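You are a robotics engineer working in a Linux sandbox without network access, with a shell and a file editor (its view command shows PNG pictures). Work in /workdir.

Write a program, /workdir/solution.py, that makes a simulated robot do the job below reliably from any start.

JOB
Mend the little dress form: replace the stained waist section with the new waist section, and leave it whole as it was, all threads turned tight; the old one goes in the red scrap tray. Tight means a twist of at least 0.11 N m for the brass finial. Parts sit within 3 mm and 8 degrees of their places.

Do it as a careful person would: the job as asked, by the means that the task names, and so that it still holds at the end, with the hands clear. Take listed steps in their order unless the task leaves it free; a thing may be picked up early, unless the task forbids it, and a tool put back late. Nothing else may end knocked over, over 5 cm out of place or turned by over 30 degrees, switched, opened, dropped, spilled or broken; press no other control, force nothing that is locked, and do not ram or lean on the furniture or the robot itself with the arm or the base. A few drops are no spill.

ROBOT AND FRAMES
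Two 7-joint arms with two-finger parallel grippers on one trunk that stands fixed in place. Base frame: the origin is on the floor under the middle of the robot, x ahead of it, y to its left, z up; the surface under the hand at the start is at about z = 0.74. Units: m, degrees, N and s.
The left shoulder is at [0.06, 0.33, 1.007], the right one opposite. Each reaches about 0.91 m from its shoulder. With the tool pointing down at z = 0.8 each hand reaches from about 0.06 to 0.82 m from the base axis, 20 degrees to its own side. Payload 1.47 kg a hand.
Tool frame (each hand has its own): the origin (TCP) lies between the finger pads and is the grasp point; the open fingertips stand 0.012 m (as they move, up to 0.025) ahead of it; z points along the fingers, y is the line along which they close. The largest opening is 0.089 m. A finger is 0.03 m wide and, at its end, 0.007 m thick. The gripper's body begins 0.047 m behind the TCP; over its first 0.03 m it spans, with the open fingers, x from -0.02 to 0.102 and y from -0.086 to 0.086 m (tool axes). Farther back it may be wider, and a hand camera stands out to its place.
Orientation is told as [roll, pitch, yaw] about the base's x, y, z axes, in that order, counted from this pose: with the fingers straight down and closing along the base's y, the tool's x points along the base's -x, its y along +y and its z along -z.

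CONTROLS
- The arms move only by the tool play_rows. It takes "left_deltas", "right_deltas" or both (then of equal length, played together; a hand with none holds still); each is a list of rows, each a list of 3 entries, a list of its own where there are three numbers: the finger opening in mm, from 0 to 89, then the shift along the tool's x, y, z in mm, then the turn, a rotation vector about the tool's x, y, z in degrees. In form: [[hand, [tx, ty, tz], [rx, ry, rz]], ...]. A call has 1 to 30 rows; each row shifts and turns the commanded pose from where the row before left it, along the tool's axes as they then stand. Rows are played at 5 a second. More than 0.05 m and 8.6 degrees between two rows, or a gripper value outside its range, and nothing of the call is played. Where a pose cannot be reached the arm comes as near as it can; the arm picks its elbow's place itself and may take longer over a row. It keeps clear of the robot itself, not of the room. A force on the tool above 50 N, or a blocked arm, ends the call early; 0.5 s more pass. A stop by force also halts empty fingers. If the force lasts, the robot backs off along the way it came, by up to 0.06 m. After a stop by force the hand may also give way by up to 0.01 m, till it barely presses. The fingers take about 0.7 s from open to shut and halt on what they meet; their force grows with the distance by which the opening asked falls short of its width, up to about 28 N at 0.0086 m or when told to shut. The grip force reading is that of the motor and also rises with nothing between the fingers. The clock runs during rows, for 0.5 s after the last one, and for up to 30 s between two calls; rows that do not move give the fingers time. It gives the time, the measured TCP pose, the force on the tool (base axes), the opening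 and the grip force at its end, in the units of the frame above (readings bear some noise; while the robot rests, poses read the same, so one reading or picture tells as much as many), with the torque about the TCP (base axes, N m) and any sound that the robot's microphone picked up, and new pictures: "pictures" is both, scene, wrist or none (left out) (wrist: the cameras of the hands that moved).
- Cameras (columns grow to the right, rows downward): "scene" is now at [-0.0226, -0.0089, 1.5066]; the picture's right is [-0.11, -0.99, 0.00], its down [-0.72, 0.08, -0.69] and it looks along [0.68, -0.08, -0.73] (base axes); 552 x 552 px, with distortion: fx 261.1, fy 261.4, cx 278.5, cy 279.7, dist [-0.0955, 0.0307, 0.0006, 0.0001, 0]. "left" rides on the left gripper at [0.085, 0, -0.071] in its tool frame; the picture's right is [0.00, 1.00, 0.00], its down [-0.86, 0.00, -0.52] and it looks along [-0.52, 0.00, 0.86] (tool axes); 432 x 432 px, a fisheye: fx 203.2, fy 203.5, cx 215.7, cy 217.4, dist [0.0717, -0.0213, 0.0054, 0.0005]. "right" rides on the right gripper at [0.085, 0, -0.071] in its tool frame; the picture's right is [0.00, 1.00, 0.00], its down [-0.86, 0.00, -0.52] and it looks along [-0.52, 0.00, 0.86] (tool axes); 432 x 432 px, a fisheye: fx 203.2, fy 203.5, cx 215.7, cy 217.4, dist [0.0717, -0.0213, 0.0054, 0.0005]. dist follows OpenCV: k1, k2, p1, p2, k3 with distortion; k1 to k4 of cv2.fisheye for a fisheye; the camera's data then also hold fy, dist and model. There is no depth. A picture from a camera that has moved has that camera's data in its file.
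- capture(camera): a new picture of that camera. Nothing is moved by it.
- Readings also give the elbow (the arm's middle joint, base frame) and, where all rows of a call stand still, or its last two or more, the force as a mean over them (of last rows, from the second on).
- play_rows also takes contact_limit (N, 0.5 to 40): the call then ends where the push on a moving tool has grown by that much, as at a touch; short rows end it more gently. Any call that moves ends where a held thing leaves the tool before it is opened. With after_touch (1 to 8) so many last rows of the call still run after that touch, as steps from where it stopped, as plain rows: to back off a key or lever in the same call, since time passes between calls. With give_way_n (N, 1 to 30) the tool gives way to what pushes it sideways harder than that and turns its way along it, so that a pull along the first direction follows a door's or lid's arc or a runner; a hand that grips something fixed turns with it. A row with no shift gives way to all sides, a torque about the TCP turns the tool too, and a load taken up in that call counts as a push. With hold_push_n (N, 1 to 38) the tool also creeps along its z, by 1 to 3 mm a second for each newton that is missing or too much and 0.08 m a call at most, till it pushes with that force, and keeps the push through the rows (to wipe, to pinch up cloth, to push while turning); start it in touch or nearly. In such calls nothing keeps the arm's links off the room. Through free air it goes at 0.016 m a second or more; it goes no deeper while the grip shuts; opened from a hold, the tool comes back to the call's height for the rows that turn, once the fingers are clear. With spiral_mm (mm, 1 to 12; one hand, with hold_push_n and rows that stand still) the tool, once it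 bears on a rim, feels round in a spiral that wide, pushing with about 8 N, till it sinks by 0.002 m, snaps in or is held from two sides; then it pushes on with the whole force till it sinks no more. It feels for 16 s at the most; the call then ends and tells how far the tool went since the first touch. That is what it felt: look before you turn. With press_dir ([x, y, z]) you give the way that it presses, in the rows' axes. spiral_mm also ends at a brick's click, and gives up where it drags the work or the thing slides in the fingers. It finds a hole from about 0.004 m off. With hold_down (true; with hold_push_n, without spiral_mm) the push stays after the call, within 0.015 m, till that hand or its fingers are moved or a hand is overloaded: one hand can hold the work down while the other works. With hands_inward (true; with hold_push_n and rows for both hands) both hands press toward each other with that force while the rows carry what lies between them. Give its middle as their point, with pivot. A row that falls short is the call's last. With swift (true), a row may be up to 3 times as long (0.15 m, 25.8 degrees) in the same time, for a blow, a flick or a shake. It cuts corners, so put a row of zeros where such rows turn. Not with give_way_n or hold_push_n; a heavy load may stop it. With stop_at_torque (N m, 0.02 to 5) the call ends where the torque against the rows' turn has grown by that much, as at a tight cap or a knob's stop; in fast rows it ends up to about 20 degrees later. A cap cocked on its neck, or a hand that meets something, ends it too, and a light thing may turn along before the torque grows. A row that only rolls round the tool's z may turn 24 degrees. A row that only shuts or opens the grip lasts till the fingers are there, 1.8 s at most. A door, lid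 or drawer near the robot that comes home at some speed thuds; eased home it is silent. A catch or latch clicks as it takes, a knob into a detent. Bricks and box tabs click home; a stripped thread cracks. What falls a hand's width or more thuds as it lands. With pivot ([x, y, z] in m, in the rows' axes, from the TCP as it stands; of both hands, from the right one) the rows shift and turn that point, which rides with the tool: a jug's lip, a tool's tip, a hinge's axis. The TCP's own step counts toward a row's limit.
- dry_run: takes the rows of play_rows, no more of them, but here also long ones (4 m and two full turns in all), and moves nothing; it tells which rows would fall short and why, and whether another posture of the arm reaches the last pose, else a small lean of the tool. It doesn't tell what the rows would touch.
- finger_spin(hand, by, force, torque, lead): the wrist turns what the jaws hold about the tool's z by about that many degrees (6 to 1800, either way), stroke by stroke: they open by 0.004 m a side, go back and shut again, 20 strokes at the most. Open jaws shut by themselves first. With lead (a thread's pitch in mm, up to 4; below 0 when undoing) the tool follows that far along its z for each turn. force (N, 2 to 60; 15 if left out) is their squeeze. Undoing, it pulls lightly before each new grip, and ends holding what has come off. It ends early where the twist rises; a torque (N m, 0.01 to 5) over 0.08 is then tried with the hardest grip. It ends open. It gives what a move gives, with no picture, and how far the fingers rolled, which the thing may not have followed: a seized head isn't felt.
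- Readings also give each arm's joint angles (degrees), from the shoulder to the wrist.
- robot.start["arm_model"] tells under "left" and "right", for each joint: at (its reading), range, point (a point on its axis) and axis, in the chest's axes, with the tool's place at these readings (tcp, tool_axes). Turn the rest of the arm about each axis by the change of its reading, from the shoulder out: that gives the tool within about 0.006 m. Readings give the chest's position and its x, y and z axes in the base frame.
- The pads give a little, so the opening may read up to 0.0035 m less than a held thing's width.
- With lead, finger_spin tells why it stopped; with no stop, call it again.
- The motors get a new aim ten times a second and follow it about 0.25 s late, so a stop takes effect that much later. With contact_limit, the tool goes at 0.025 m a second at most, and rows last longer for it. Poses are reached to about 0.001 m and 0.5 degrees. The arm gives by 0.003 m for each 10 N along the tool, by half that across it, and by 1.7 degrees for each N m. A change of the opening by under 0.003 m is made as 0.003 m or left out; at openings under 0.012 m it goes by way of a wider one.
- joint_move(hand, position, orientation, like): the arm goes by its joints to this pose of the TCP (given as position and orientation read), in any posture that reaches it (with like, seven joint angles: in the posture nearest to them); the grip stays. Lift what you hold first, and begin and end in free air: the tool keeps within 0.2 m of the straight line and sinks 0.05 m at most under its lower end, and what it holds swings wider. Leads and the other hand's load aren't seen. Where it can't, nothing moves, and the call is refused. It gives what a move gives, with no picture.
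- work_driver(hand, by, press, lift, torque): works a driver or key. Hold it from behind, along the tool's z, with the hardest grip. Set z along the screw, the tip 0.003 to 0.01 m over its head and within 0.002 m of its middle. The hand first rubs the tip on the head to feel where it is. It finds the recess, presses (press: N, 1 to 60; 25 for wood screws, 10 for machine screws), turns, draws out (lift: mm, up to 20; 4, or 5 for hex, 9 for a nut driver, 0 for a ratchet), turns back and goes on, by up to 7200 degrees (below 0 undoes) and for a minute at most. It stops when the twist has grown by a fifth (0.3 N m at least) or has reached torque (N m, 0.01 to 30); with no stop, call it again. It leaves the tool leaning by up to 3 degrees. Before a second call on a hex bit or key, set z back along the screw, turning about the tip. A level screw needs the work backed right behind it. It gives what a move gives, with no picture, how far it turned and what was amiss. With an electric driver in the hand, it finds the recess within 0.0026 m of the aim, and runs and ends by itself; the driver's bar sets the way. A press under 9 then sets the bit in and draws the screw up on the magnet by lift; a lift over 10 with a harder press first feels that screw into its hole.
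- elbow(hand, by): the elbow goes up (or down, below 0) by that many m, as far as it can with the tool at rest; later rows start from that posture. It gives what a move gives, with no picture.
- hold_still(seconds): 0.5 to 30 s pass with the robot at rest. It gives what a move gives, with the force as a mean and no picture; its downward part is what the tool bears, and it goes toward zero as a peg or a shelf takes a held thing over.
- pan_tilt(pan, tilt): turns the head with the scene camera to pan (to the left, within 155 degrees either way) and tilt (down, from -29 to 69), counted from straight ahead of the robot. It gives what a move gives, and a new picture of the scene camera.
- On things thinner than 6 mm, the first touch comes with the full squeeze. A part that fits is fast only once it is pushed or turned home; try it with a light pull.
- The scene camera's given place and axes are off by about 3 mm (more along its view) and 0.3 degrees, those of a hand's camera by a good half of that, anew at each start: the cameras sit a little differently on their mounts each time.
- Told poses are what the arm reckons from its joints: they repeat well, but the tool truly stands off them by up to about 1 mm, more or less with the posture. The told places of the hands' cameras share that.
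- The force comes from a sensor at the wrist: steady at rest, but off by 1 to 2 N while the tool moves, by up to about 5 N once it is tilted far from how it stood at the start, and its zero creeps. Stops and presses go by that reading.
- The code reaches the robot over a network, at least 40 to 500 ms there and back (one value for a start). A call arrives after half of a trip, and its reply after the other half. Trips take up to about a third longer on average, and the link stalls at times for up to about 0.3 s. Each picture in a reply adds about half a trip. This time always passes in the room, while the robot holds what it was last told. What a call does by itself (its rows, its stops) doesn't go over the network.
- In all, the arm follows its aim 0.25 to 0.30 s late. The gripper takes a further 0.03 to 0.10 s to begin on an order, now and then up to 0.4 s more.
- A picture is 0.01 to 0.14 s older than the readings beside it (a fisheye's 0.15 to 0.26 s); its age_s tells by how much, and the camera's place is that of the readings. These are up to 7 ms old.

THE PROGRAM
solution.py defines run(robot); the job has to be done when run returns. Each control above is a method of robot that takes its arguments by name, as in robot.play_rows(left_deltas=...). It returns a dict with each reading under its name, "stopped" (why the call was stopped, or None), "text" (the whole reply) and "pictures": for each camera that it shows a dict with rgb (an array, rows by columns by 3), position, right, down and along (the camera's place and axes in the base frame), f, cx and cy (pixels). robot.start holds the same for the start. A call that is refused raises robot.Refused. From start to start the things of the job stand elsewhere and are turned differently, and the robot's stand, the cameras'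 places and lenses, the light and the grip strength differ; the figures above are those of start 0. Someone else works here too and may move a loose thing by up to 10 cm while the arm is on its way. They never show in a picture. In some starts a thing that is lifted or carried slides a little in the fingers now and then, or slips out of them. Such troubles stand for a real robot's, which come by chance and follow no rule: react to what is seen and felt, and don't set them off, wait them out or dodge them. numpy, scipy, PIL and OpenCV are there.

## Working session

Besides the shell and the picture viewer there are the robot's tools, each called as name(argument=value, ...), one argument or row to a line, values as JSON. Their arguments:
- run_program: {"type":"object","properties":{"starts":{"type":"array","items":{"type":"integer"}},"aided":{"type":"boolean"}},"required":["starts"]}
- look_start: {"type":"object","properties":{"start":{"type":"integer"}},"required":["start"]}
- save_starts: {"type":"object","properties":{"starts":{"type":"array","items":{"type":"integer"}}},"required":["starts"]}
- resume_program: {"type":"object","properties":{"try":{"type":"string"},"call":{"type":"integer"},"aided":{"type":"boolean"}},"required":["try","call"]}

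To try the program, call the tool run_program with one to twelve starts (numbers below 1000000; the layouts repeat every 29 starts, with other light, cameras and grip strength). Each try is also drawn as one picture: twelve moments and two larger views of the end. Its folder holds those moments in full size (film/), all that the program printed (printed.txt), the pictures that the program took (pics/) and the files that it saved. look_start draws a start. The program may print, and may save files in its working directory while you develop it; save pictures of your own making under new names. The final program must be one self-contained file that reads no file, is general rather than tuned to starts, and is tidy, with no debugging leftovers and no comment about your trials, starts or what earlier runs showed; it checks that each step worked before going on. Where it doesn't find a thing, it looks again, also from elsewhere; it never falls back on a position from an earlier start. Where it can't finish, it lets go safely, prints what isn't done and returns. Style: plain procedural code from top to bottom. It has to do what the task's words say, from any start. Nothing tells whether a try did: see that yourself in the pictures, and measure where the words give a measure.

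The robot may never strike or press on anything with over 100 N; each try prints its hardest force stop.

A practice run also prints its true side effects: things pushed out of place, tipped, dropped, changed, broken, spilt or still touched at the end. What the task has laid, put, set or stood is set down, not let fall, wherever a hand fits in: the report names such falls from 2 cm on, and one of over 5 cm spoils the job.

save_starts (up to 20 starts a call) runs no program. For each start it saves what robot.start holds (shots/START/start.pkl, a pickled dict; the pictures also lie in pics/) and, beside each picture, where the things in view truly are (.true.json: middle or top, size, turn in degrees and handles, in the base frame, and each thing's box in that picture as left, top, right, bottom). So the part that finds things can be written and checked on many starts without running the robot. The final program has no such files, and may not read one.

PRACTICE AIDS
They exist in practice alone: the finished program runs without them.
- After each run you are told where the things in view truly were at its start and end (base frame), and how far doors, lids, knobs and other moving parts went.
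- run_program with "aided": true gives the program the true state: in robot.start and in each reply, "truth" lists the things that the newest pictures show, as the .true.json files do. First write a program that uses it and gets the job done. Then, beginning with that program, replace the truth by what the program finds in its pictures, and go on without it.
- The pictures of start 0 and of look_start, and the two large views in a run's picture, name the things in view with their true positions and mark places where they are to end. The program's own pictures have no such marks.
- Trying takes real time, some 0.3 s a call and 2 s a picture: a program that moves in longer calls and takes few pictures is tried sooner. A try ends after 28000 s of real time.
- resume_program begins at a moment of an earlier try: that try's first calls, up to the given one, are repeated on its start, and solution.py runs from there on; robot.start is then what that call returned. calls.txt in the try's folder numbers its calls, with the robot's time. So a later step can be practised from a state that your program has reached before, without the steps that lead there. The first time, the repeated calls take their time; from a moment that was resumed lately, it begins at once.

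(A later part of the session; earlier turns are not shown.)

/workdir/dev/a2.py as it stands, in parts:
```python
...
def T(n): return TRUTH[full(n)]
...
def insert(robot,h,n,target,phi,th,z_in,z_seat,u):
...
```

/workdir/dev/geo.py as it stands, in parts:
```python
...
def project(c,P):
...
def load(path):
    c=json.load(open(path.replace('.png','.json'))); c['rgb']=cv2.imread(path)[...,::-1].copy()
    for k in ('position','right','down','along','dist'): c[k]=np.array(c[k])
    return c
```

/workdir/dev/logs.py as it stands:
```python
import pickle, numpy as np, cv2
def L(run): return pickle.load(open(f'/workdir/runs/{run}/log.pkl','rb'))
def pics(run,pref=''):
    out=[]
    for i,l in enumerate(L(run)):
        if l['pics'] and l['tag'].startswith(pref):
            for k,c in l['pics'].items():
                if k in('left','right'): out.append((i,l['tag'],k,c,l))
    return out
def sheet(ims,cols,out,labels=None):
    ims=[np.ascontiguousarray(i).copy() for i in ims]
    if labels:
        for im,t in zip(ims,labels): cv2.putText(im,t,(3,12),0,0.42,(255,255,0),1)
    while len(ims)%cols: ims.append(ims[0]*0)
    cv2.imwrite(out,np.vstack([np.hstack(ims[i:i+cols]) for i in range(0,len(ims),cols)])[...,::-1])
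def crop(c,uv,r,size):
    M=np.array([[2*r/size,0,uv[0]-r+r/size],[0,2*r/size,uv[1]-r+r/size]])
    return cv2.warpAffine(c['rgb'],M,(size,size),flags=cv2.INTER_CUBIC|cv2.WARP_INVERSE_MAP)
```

View /workdir/tmp/a.png

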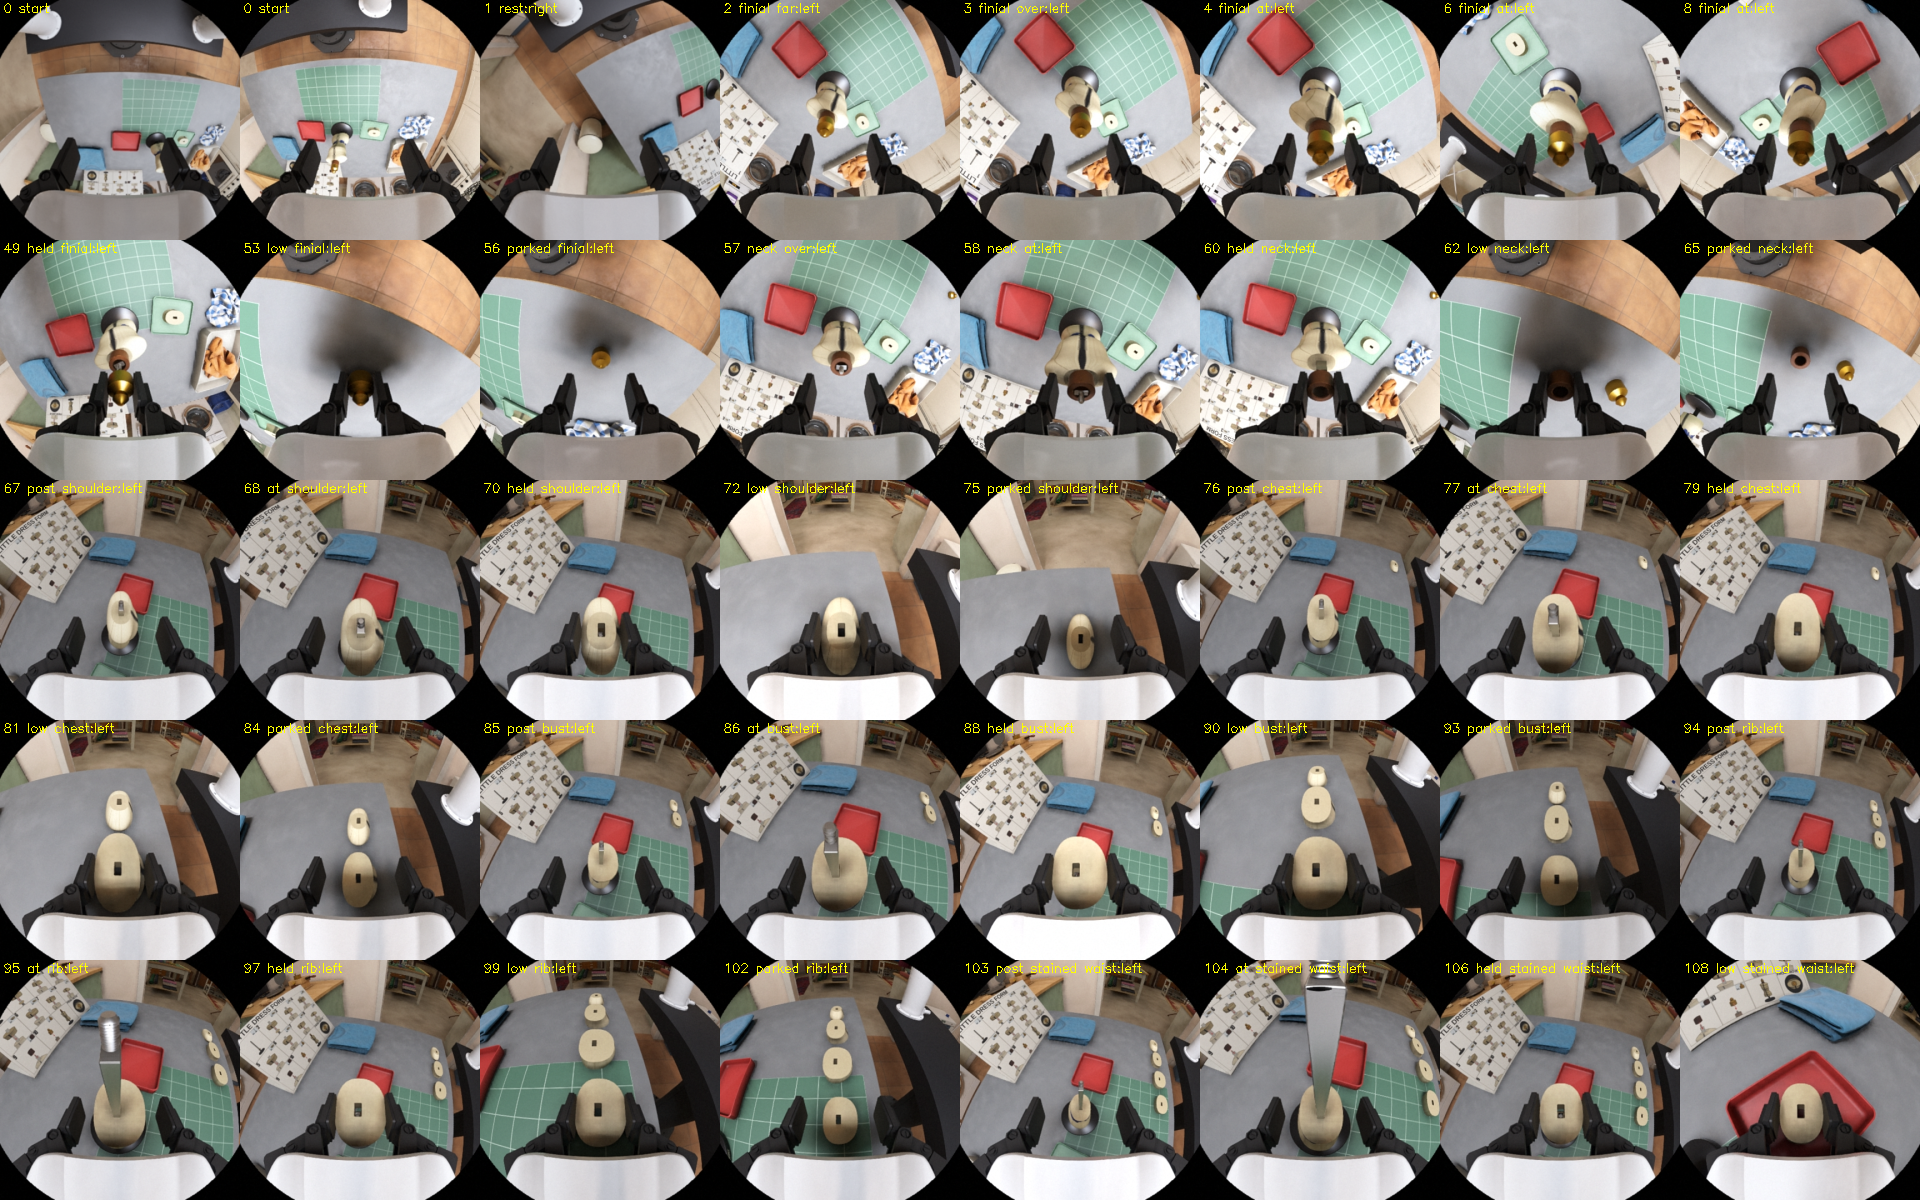

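View /workdir/start0/pics/000_scene.png

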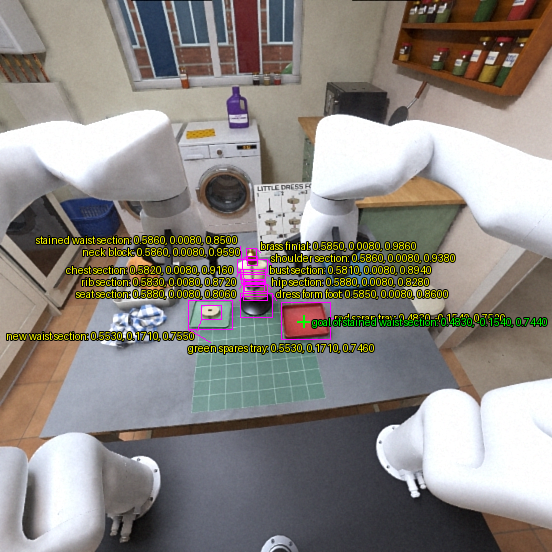

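View /workdir/tmp/b.png

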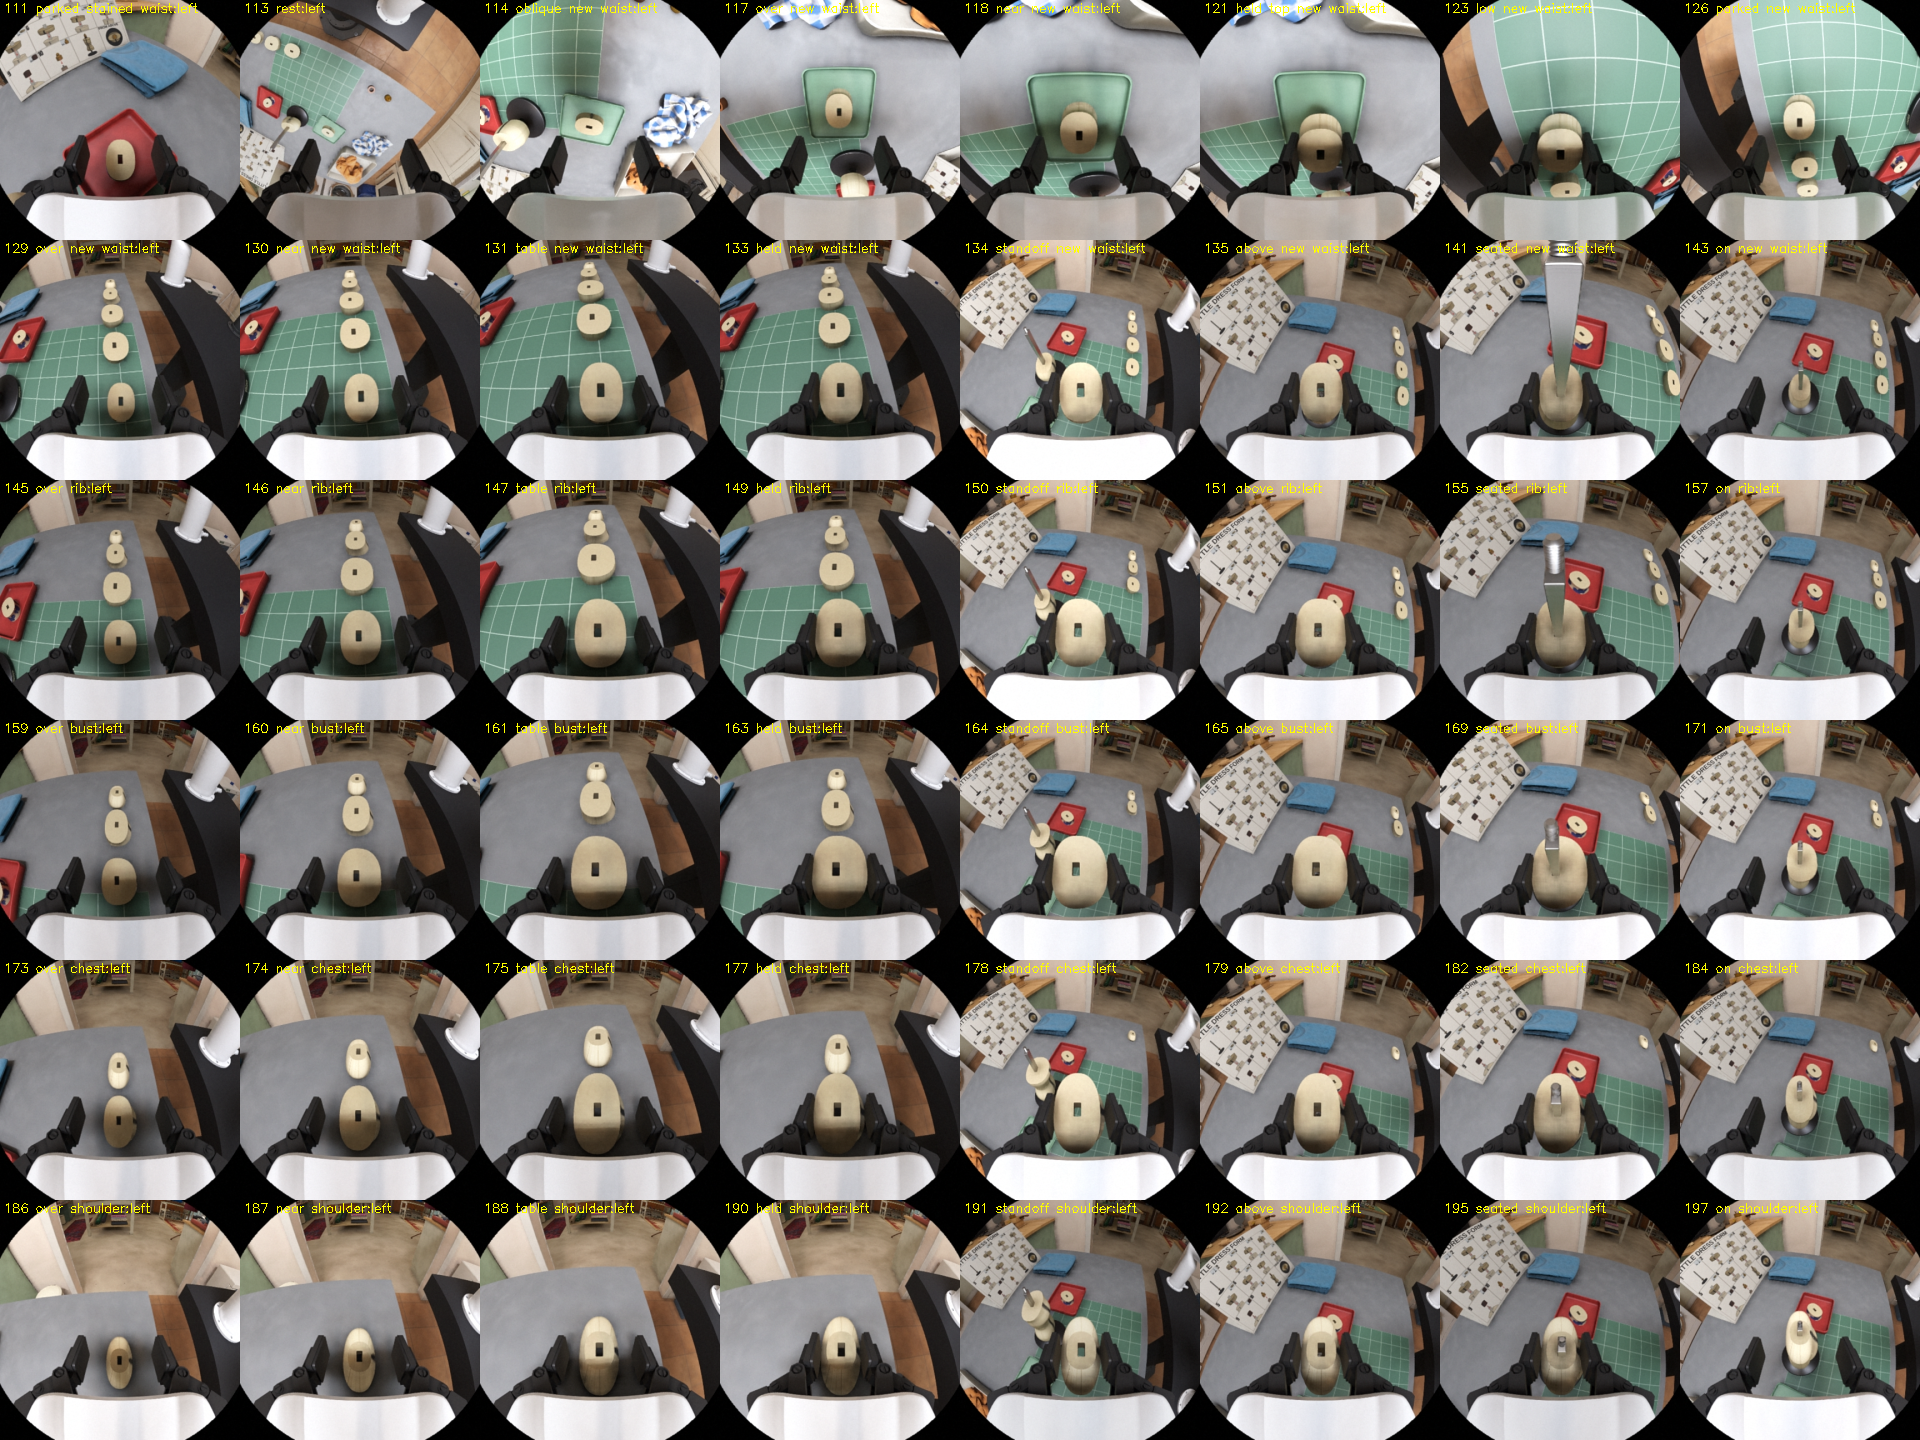

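```bash
cd /workdir && cat > tmp/s2.py <<'E'
import sys; sys.path.insert(0,'dev')
import pickle, numpy as np, cv2
from logs import *
ims=[];lab=[]
for s in range(29):
    d=pickle.load(open(f'shots/{s}/start.pkl','rb'))
    ims.append(cv2.resize(d['pictures']['left']['rgb'],(320,320),interpolation=cv2.INTER_AREA)[:260]); lab.append('%d %s %s'%(s,np.round(d['left_position'],2),np.round(d['left_orientation'])))
sheet(ims,6,'tmp/c.png',lab)
E
python3 tmp/s2.py
```

```text
(no output)
```

View /workdir/tmp/c.png

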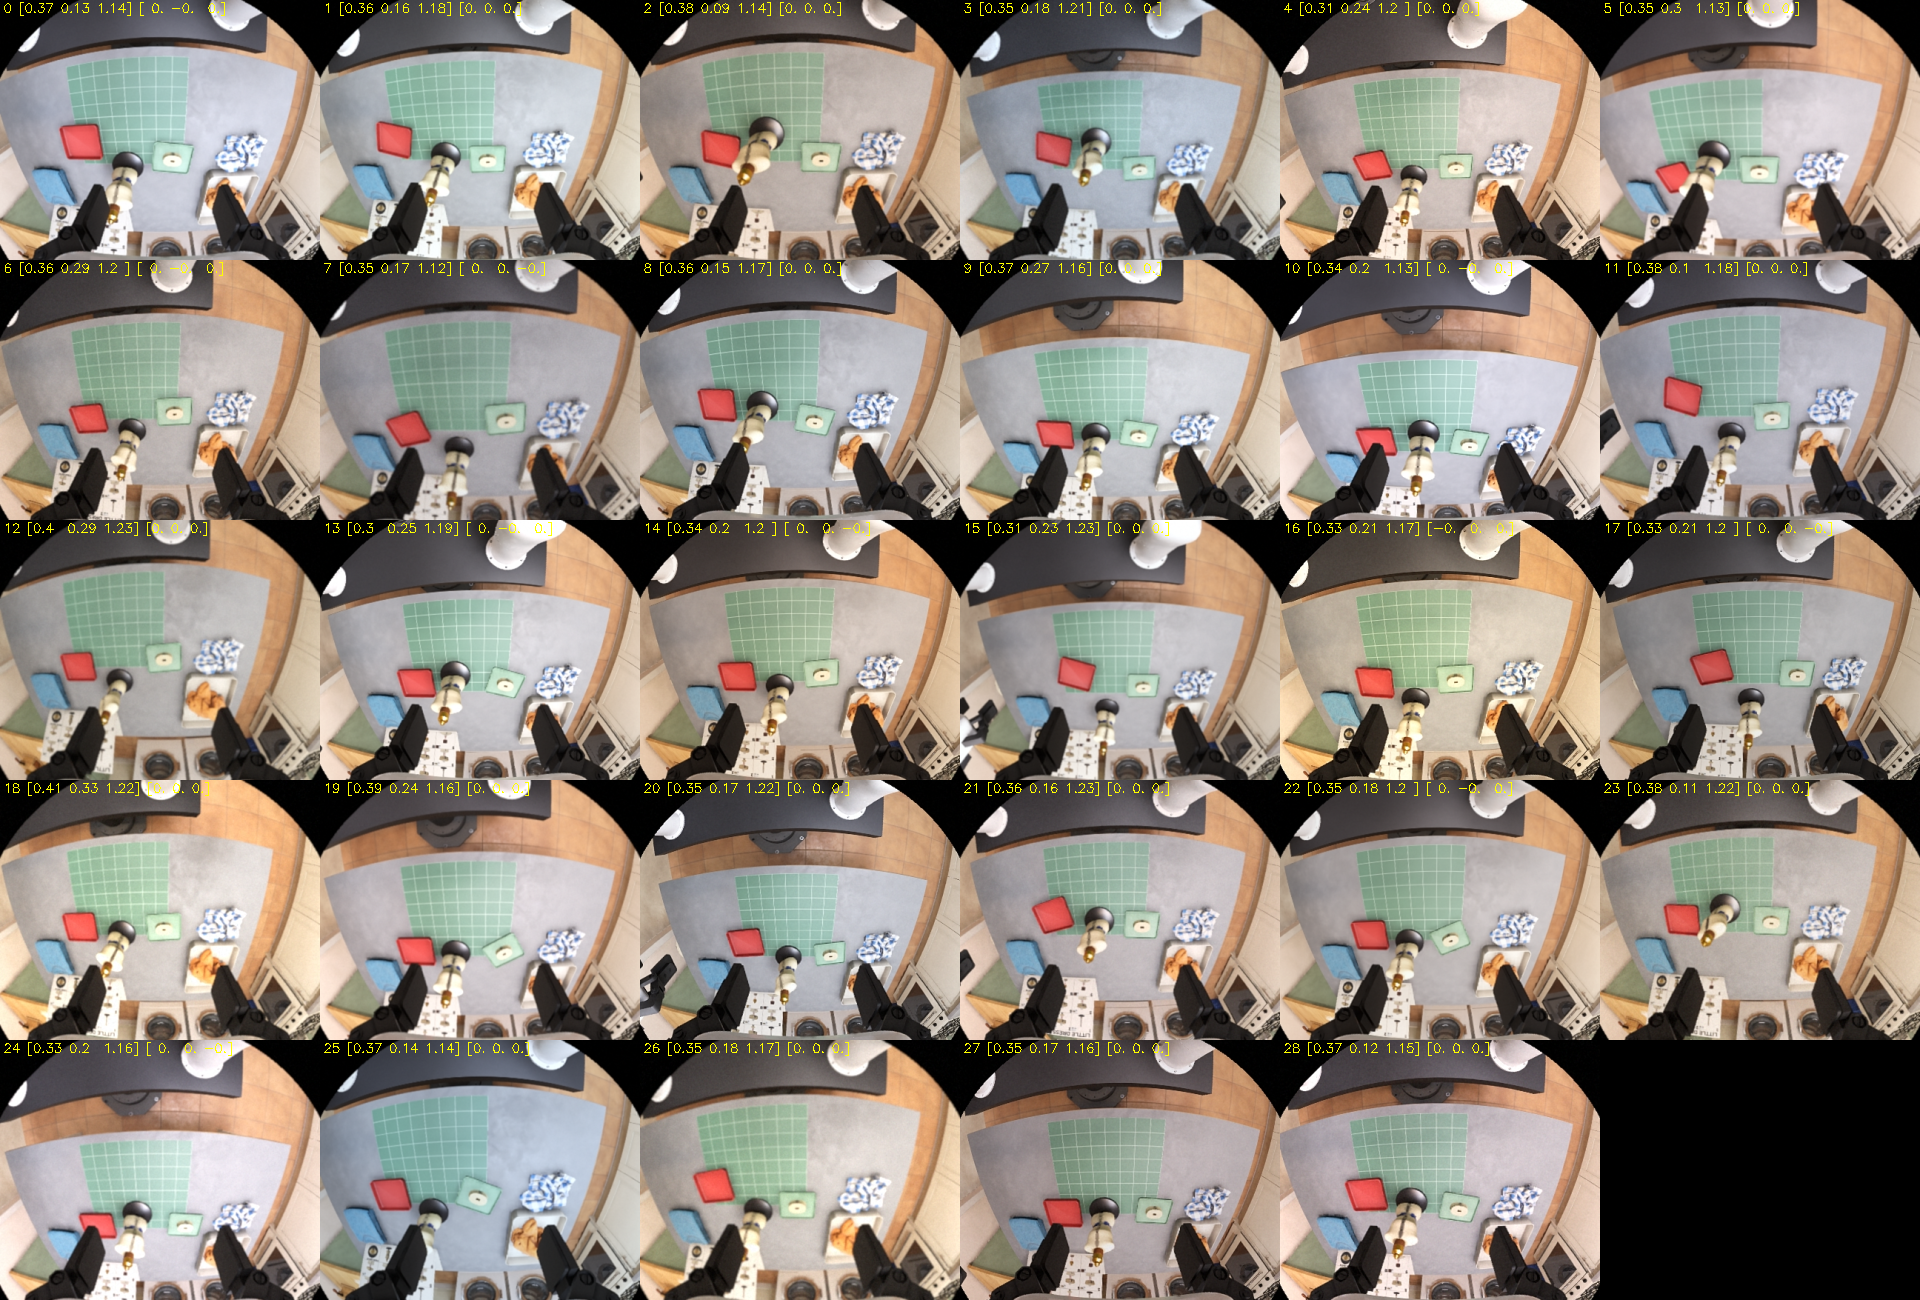

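```bash
cd /workdir && cat > dev/mkdb.py <<'E'
import sys; sys.path.insert(0,'/workdir/dev')
import pickle, numpy as np
from logs import *
runs=['011_start%d'%i for i in range(4)]+['014_start%d'%i for i in range(4,16)]
db=[]
for r in runs:
    for i,t,k,c,l in pics(r):
        c={kk:(np.array(v) if isinstance(v,(list,tuple)) else v) for kk,v in c.items()}
        db.append(dict(run=r,i=i,tag=t.split(':')[0],h=k,c=c,now={kk:v for kk,v in l['now'].items() if kk!='text'},truth=l['truth'],held=l['held'],aim=l['aim']))
pickle.dump(db,open('/workdir/tmp/db.pkl','wb'))
print(len(db)); print({k:(v if k!='rgb' else v.shape) for k,v in db[5]['c'].items()})
E
python3 dev/mkdb.py; ls -la tmp/db.pkl; free -g; nproc
cat > tmp/s3.py <<'E'
import sys; sys.path.insert(0,'dev')
import pickle, numpy as np, cv2
from logs import *; from geo import *
db=pickle.load(open('tmp/db.pkl','rb'))
def unit(a): return np.array([np.cos(np.radians(a)),np.sin(np.radians(a)),0.])
ims=[];lab=[]
for run in ['014_start9','011_start1']:
  for n in ['new waist','rib','bust','chest','shoulder']:
    for d in db:
        if d['run']==run and d['tag']=='near '+n and d['aim'][d['h']][2]>30:
            t=d['truth'][n+' section']; c=np.array(t['centre']); c[2]=0.762
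            s=(np.arange(380)-189.5)*0.0003
            P=c+s[:,None,None]*unit(t['yaw'])+s[None,:,None]*unit(t['yaw']+90)
            uv=project(d['c'],P).astype(np.float32)
            ims.append(cv2.remap(d['c']['rgb'],uv[...,0],uv[...,1],cv2.INTER_CUBIC)); lab.append(run+n); break
sheet(ims,5,'tmp/a.png',lab)
E
python3 tmp/s3.py
```

```text
1431
{'position': array([ 0.5298, -0.0568,  1.0663]), 'right': array([-7.645e-01,  6.447e-01, -7.000e-04]), 'down': array([0.553 , 0.6563, 0.5133]), 'along': array([ 0.3315,  0.392 , -0.8582]), 'f': 203.2, 'cx': 215.7, 'cy': 217.4, 'fy': 203.5, 'dist': array([ 0.0717, -0.0213,  0.0054,  0.0005]), 'model': 'fisheye', 'age_s': 0.23, 'rgb': (432, 432, 3)}
-rw-r--r-- 1 agent agent 806661705 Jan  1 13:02 tmp/db.pkl
               total        used        free      shared  buff/cache   available
Mem:               3           0           1           0           1           3
Swap:              0           0           0
2
```

View /workdir/tmp/a.png

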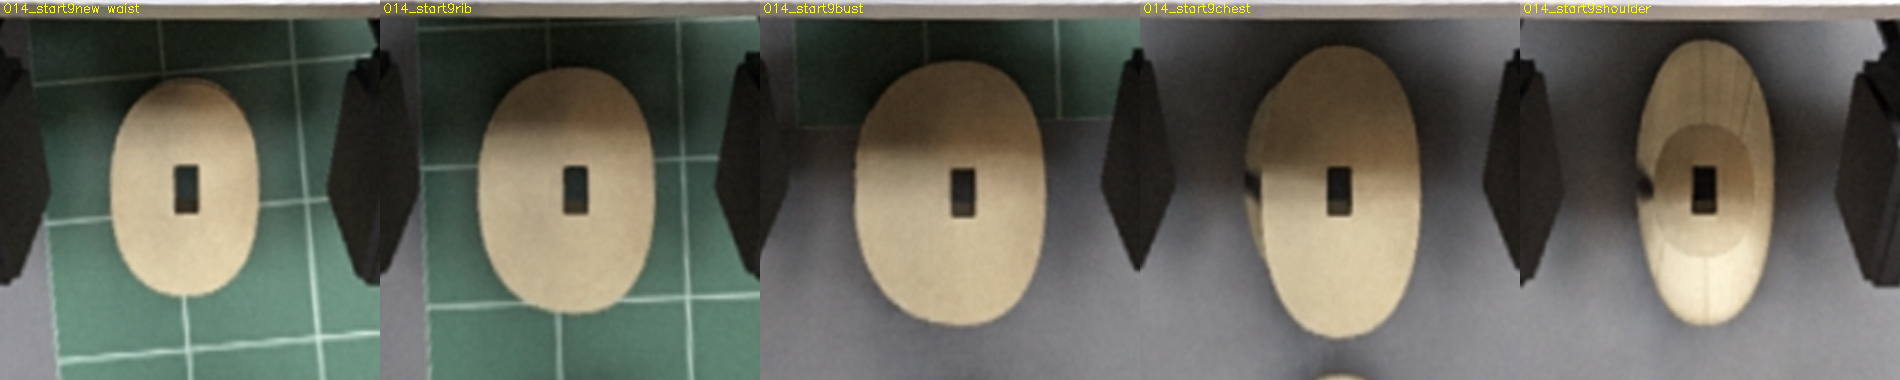

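```bash
cd /workdir && cat > dev/mkdb2.py <<'E'
import pickle, numpy as np
db=pickle.load(open('/workdir/tmp/db.pkl','rb'))
A=np.lib.format.open_memmap('/workdir/tmp/db.npy','w+',np.uint8,(len(db),432,432,3))
for i,d in enumerate(db): A[i]=d['c'].pop('rgb')
A.flush(); pickle.dump(db,open('/workdir/tmp/dbm.pkl','wb'))
E
python3 dev/mkdb2.py && rm tmp/db.pkl && cat > dev/db.py <<'E'
import pickle, numpy as np
DB=pickle.load(open('/workdir/tmp/dbm.pkl','rb')); _A=np.load('/workdir/tmp/db.npy',mmap_mode='r')
for i,d in enumerate(DB): d['c']['rgb']=_A[i]; d['k']=i
RUNS=list(dict.fromkeys(d['run'] for d in DB))
def full(n): return {'finial':'brass finial','neck':'neck block','form':'dress form foot','tray':'red scrap tray'}.get(n,n+' section')
def sel(tag,run=None): return [d for d in DB if d['tag']==tag and (run is None or d['run']==run)]
E
cat > tmp/s4.py <<'E'
import sys; sys.path.insert(0,'dev')
from db import *; from geo import *; from logs import sheet
import cv2
np.set_printoptions(precision=2,suppress=True,linewidth=200)
def samp(c,P):
    uv=project(c,P).reshape(-1,2); ok=(uv>2).all(1)&(uv<429).all(1); uv=np.round(uv[ok]).astype(int)
    return cv2.blur(np.array(c['rgb']),(3,3))[uv[:,1],uv[:,0]].astype(float)
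def ch(v): l=np.log(v+8); return np.stack([l[...,0]-l[...,2],l[...,1]-(l[...,0]+l[...,2])/2,v.mean(-1)],-1)
def disc(c,r0,r1,z):
    a=np.linspace(0,6.28,40); return np.array([[c[0]+r*np.cos(t),c[1]+r*np.sin(t),z] for t in a for r in np.linspace(r0,r1,4)])
for run in RUNS:
    d=[x for x in sel('start',run) if x['h']=='left'][0]
    g=np.array([[x,y,0.74] for x in np.arange(0.33,0.45,0.01) for y in np.arange(0.36,0.5,0.01)])
    w=np.median(ch(samp(d['c'],g)),0)
    g=np.array([[x,y,0.74] for x in np.arange(0.33,0.40,0.01) for y in np.arange(-0.05,0.15,0.01)])
    m=np.median(ch(samp(d['c'],g)),0)-w*[1,1,0]
    d=[x for x in sel('start',run) if x['h']=='right'][0]
    g=np.array([[x,y,0.74] for x in np.arange(0.33,0.42,0.01) for y in np.arange(-0.4,-0.25,0.01)])
    wr=np.median(ch(samp(d['c'],g)),0); W={'left':w*[1,1,0],'right':wr*[1,1,0]}
    s='%s WL%s WR%s mat%s'%(run[4:],w,wr,m)
    for tag,n,r0,r1,z in [('parked rib','rib',.01,.02,.762),('parked shoulder','shoulder',.009,.014,.762),('parked neck','neck',.009,.013,.76),('parked finial','finial',0,.011,.758)]:
        for d in sel(tag,run)[:1]:
            v=ch(samp(d['c'],disc(d['truth'][full(n)]['centre'],r0,r1,z)))-W[d['h']]
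            s+=' %s%s'%(n[:3],np.percentile(v,[15,85],axis=0).T.ravel().round(2).tolist()[:4]+[int(np.median(v[:,2]))])
    print(s)
E
python3 tmp/s4.py
```

```text
start0 WL[ -0.07  -0.02 220.  ] WR[ -0.07  -0.03 168.67] mat[ -0.1    0.15 175.67] rib[0.28, 0.3, 0.06, 0.06, 194] sho[0.32, 0.36, 0.06, 0.07, 166] nec[0.32, 0.65, -0.08, -0.06, 96] fin[1.38, 1.58, 0.34, 0.39, 80]
start1 WL[ -0.06  -0.   219.33] WR[  0.02  -0.02 167.33] mat[ -0.07   0.16 173.33] rib[0.28, 0.29, 0.06, 0.07, 220] sho[0.32, 0.34, 0.06, 0.07, 175] nec[0.1, 0.67, -0.07, -0.02, 103] fin[1.27, 1.57, 0.3, 0.4, 85]
start2 WL[  0.09  -0.01 192.  ] WR[  0.04  -0.02 151.5 ] mat[ -0.06   0.15 153.  ] rib[0.31, 0.37, 0.06, 0.07, 153] sho[0.33, 0.61, 0.06, 0.1, 105] nec[0.68, 1.0, -0.04, -0.01, 73] fin[1.1, 1.59, 0.28, 0.41, 94]
start3 WL[ -0.12  -0.01 202.  ] WR[  0.    -0.02 171.17] mat[ -0.07   0.17 151.67] rib[0.3, 0.45, 0.06, 0.07, 159] sho[0.45, 0.61, 0.07, 0.09, 78] nec[0.31, 0.61, -0.08, -0.05, 102] fin[1.39, 1.58, 0.33, 0.4, 88]
start4 WL[  0.09  -0.02 216.  ] WR[  0.02  -0.02 152.67] mat[ -0.07   0.18 158.83] nec[0.55, 0.85, -0.08, -0.05, 83]
start5 WL[  0.01  -0.03 217.33] WR[  0.01  -0.04 152.83] mat[ -0.09   0.18 165.17] rib[0.27, 0.28, 0.07, 0.07, 194] sho[0.28, 0.3, 0.07, 0.07, 183] nec[0.27, 0.69, -0.08, -0.05, 95] fin[1.35, 1.61, 0.32, 0.41, 78]
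start6 WL[  0.05  -0.01 196.83] WR[  0.02  -0.01 142.  ] mat[ -0.09   0.18 146.5 ] rib[0.27, 0.28, 0.06, 0.07, 181] sho[0.24, 0.26, 0.06, 0.06, 187] nec[0.52, 0.8, -0.08, -0.05, 71] fin[1.46, 1.63, 0.35, 0.41, 70]
start7 WL[ -0.02  -0.02 182.33] WR[ -0.04  -0.02 138.83] mat[ -0.08   0.17 137.  ] rib[0.29, 0.31, 0.06, 0.07, 186] sho[0.31, 0.33, 0.06, 0.07, 149] nec[0.48, 0.88, -0.09, -0.04, 53] fin[1.44, 1.62, 0.35, 0.41, 63]
start8 WL[ -0.04  -0.01 199.67] WR[ -0.09  -0.01 160.83] mat[ -0.09   0.17 148.33] rib[0.29, 0.38, 0.05, 0.06, 170] sho[0.39, 0.59, 0.06, 0.08, 84] nec[0.14, 0.71, -0.08, -0.03, 106] fin[1.24, 1.58, 0.29, 0.39, 93]
start9 WL[ -0.03  -0.01 215.17] WR[ -0.01  -0.01 133.17] mat[ -0.08   0.19 155.67] rib[0.3, 0.56, 0.06, 0.07, 134] sho[0.58, 0.63, 0.08, 0.09, 85] nec[0.31, 0.67, -0.07, -0.05, 111] fin[1.33, 1.6, 0.33, 0.41, 86]
start10 WL[ -0.05  -0.03 222.17] WR[ -0.05  -0.03 155.83] mat[ -0.09   0.17 165.33] rib[0.26, 0.27, 0.06, 0.06, 190] sho[0.27, 0.29, 0.06, 0.06, 199] nec[0.2, 0.59, -0.09, -0.05, 104] fin[0.23, 1.41, 0.08, 0.35, 147]
start11 WL[ -0.05  -0.03 195.  ] WR[ -0.04  -0.03 126.17] mat[ -0.09   0.14 161.83] rib[0.27, 0.33, 0.05, 0.06, 168] sho[0.33, 0.56, 0.06, 0.08, 90] nec[0.33, 0.98, -0.05, -0.02, 75] fin[1.08, 1.66, 0.28, 0.41, 69]
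start12 WL[  0.02  -0.01 185.83] WR[  0.04  -0.01 125.67] mat[ -0.08   0.18 144.5 ] rib[0.31, 0.43, 0.06, 0.08, 159] sho[0.43, 0.57, 0.07, 0.09, 98] nec[0.56, 0.83, -0.08, -0.05, 61] fin[1.45, 1.65, 0.37, 0.42, 79]
start13 WL[ -0.01  -0.02 219.33] WR[ -0.06  -0.   135.5 ] mat[ -0.07   0.18 167.33] rib[0.3, 0.54, 0.06, 0.08, 136] sho[0.53, 0.6, 0.07, 0.08, 74] nec[0.44, 0.74, -0.07, -0.05, 81] fin[1.38, 1.63, 0.34, 0.41, 76]
start14 WL[  0.1   -0.01 202.5 ] WR[  0.09  -0.02 137.33] mat[ -0.05   0.17 148.17] rib[0.32, 0.53, 0.06, 0.08, 138] sho[0.49, 0.6, 0.07, 0.08, 88] nec[0.31, 0.87, -0.08, -0.04, 83] fin[1.37, 1.65, 0.34, 0.41, 84]
start15 WL[ -0.01  -0.01 202.33] WR[  0.01  -0.02 138.  ] mat[ -0.07   0.17 155.67] rib[-0.1, 0.4, -0.03, 0.16, 69] nec[0.51, 0.65, -0.07, -0.06, 106] fin[1.36, 1.63, 0.31, 0.39, 74]
```

```bash
cd /workdir && cat > tmp/s5.py <<'E'
import sys; sys.path.insert(0,'dev')
from db import *; from geo import *; from logs import sheet
import cv2
def side(c,ctr,half,res):
    ctr=np.array(ctr); d=ctr-c['position']; d/=np.linalg.norm(d); r=np.cross(d,[0,0,1.]); r/=np.linalg.norm(r); up=np.cross(r,d)
    s=np.arange(-half,half,res); P=ctr+s[None,:,None]*r-s[:,None,None]*up
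    uv=project(c,P).astype(np.float32); return cv2.remap(np.array(c['rgb']),uv[...,0],uv[...,1],cv2.INTER_CUBIC),np.degrees(np.arcsin(-d[2]))
ims=[];lab=[]
for run in ['014_start9','011_start1']:
    for tag,n in [('finial over','finial'),('finial at','finial'),('low neck','finial'),('parked finial','finial'),('neck at','neck'),('table neck','neck'),('parked neck','neck'),('table neck','finial')]:
        d=sel(tag,run)[0]; im,e=side(d['c'],d['truth'][full(n)]['centre'],0.03,0.00025); ims.append(im); lab.append('%s %d'%(tag,e))
for run,n in [('014_start12','neck'),('014_start10','finial')]:
    k=0
    for d in DB:
        if d['run']==run and d['truth'][full(n)]['tilt']>30 and d['truth'][full(n)]['when']==d['now']['t'] and k<4:
            im,e=side(d['c'],d['truth'][full(n)]['centre'],0.03,0.00025); ims.append(im); lab.append('%s %d t%d'%(d['tag'],e,d['truth'][full(n)]['tilt'])); k+=1
sheet(ims,8,'tmp/a.png',lab)
E
python3 tmp/s5.py
```

```text
Traceback (most recent call last):
  File "/workdir/tmp/s5.py", line 11, in <module>
    d=sel(tag,run)[0]; im,e=side(d['c'],d['truth'][full(n)]['centre'],0.03,0.00025); ims.append(im); lab.append('%s %d'%(tag,e))
      ~~~~~~~~~~~~^^^
IndexError: list index out of range
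```

View /workdir/tmp/a.png

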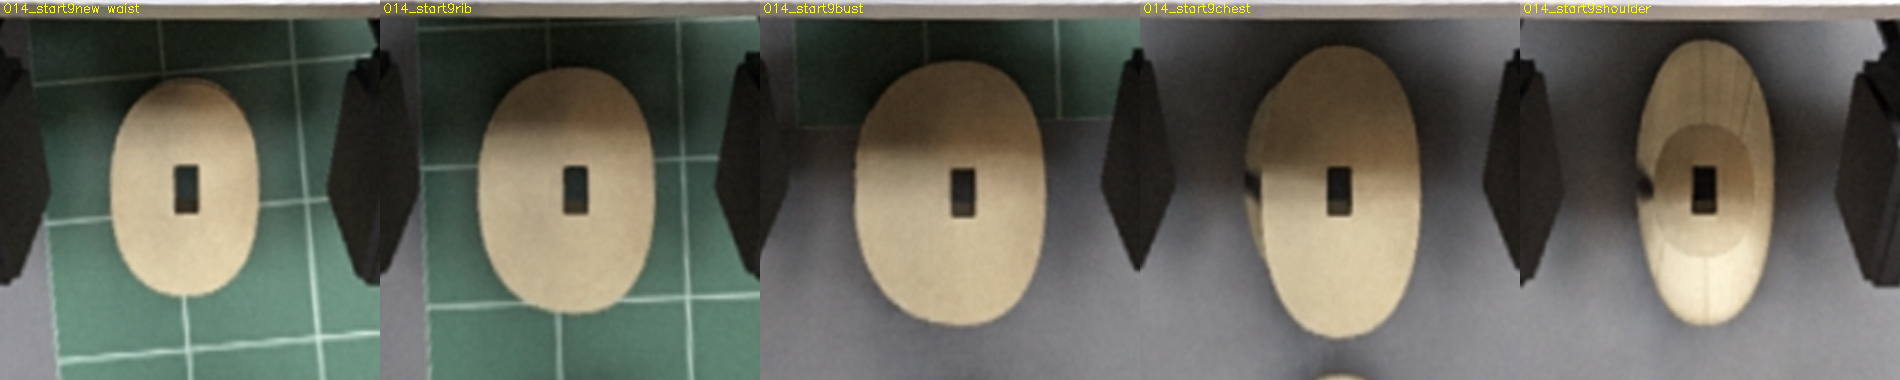

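```bash
cd /workdir && sed -i "s/for run in \['014_start9','011_start1'\]:/for run in ['014_start9','014_start6']:/" tmp/s5.py && python3 tmp/s5.py
```

```text
(no output)
```

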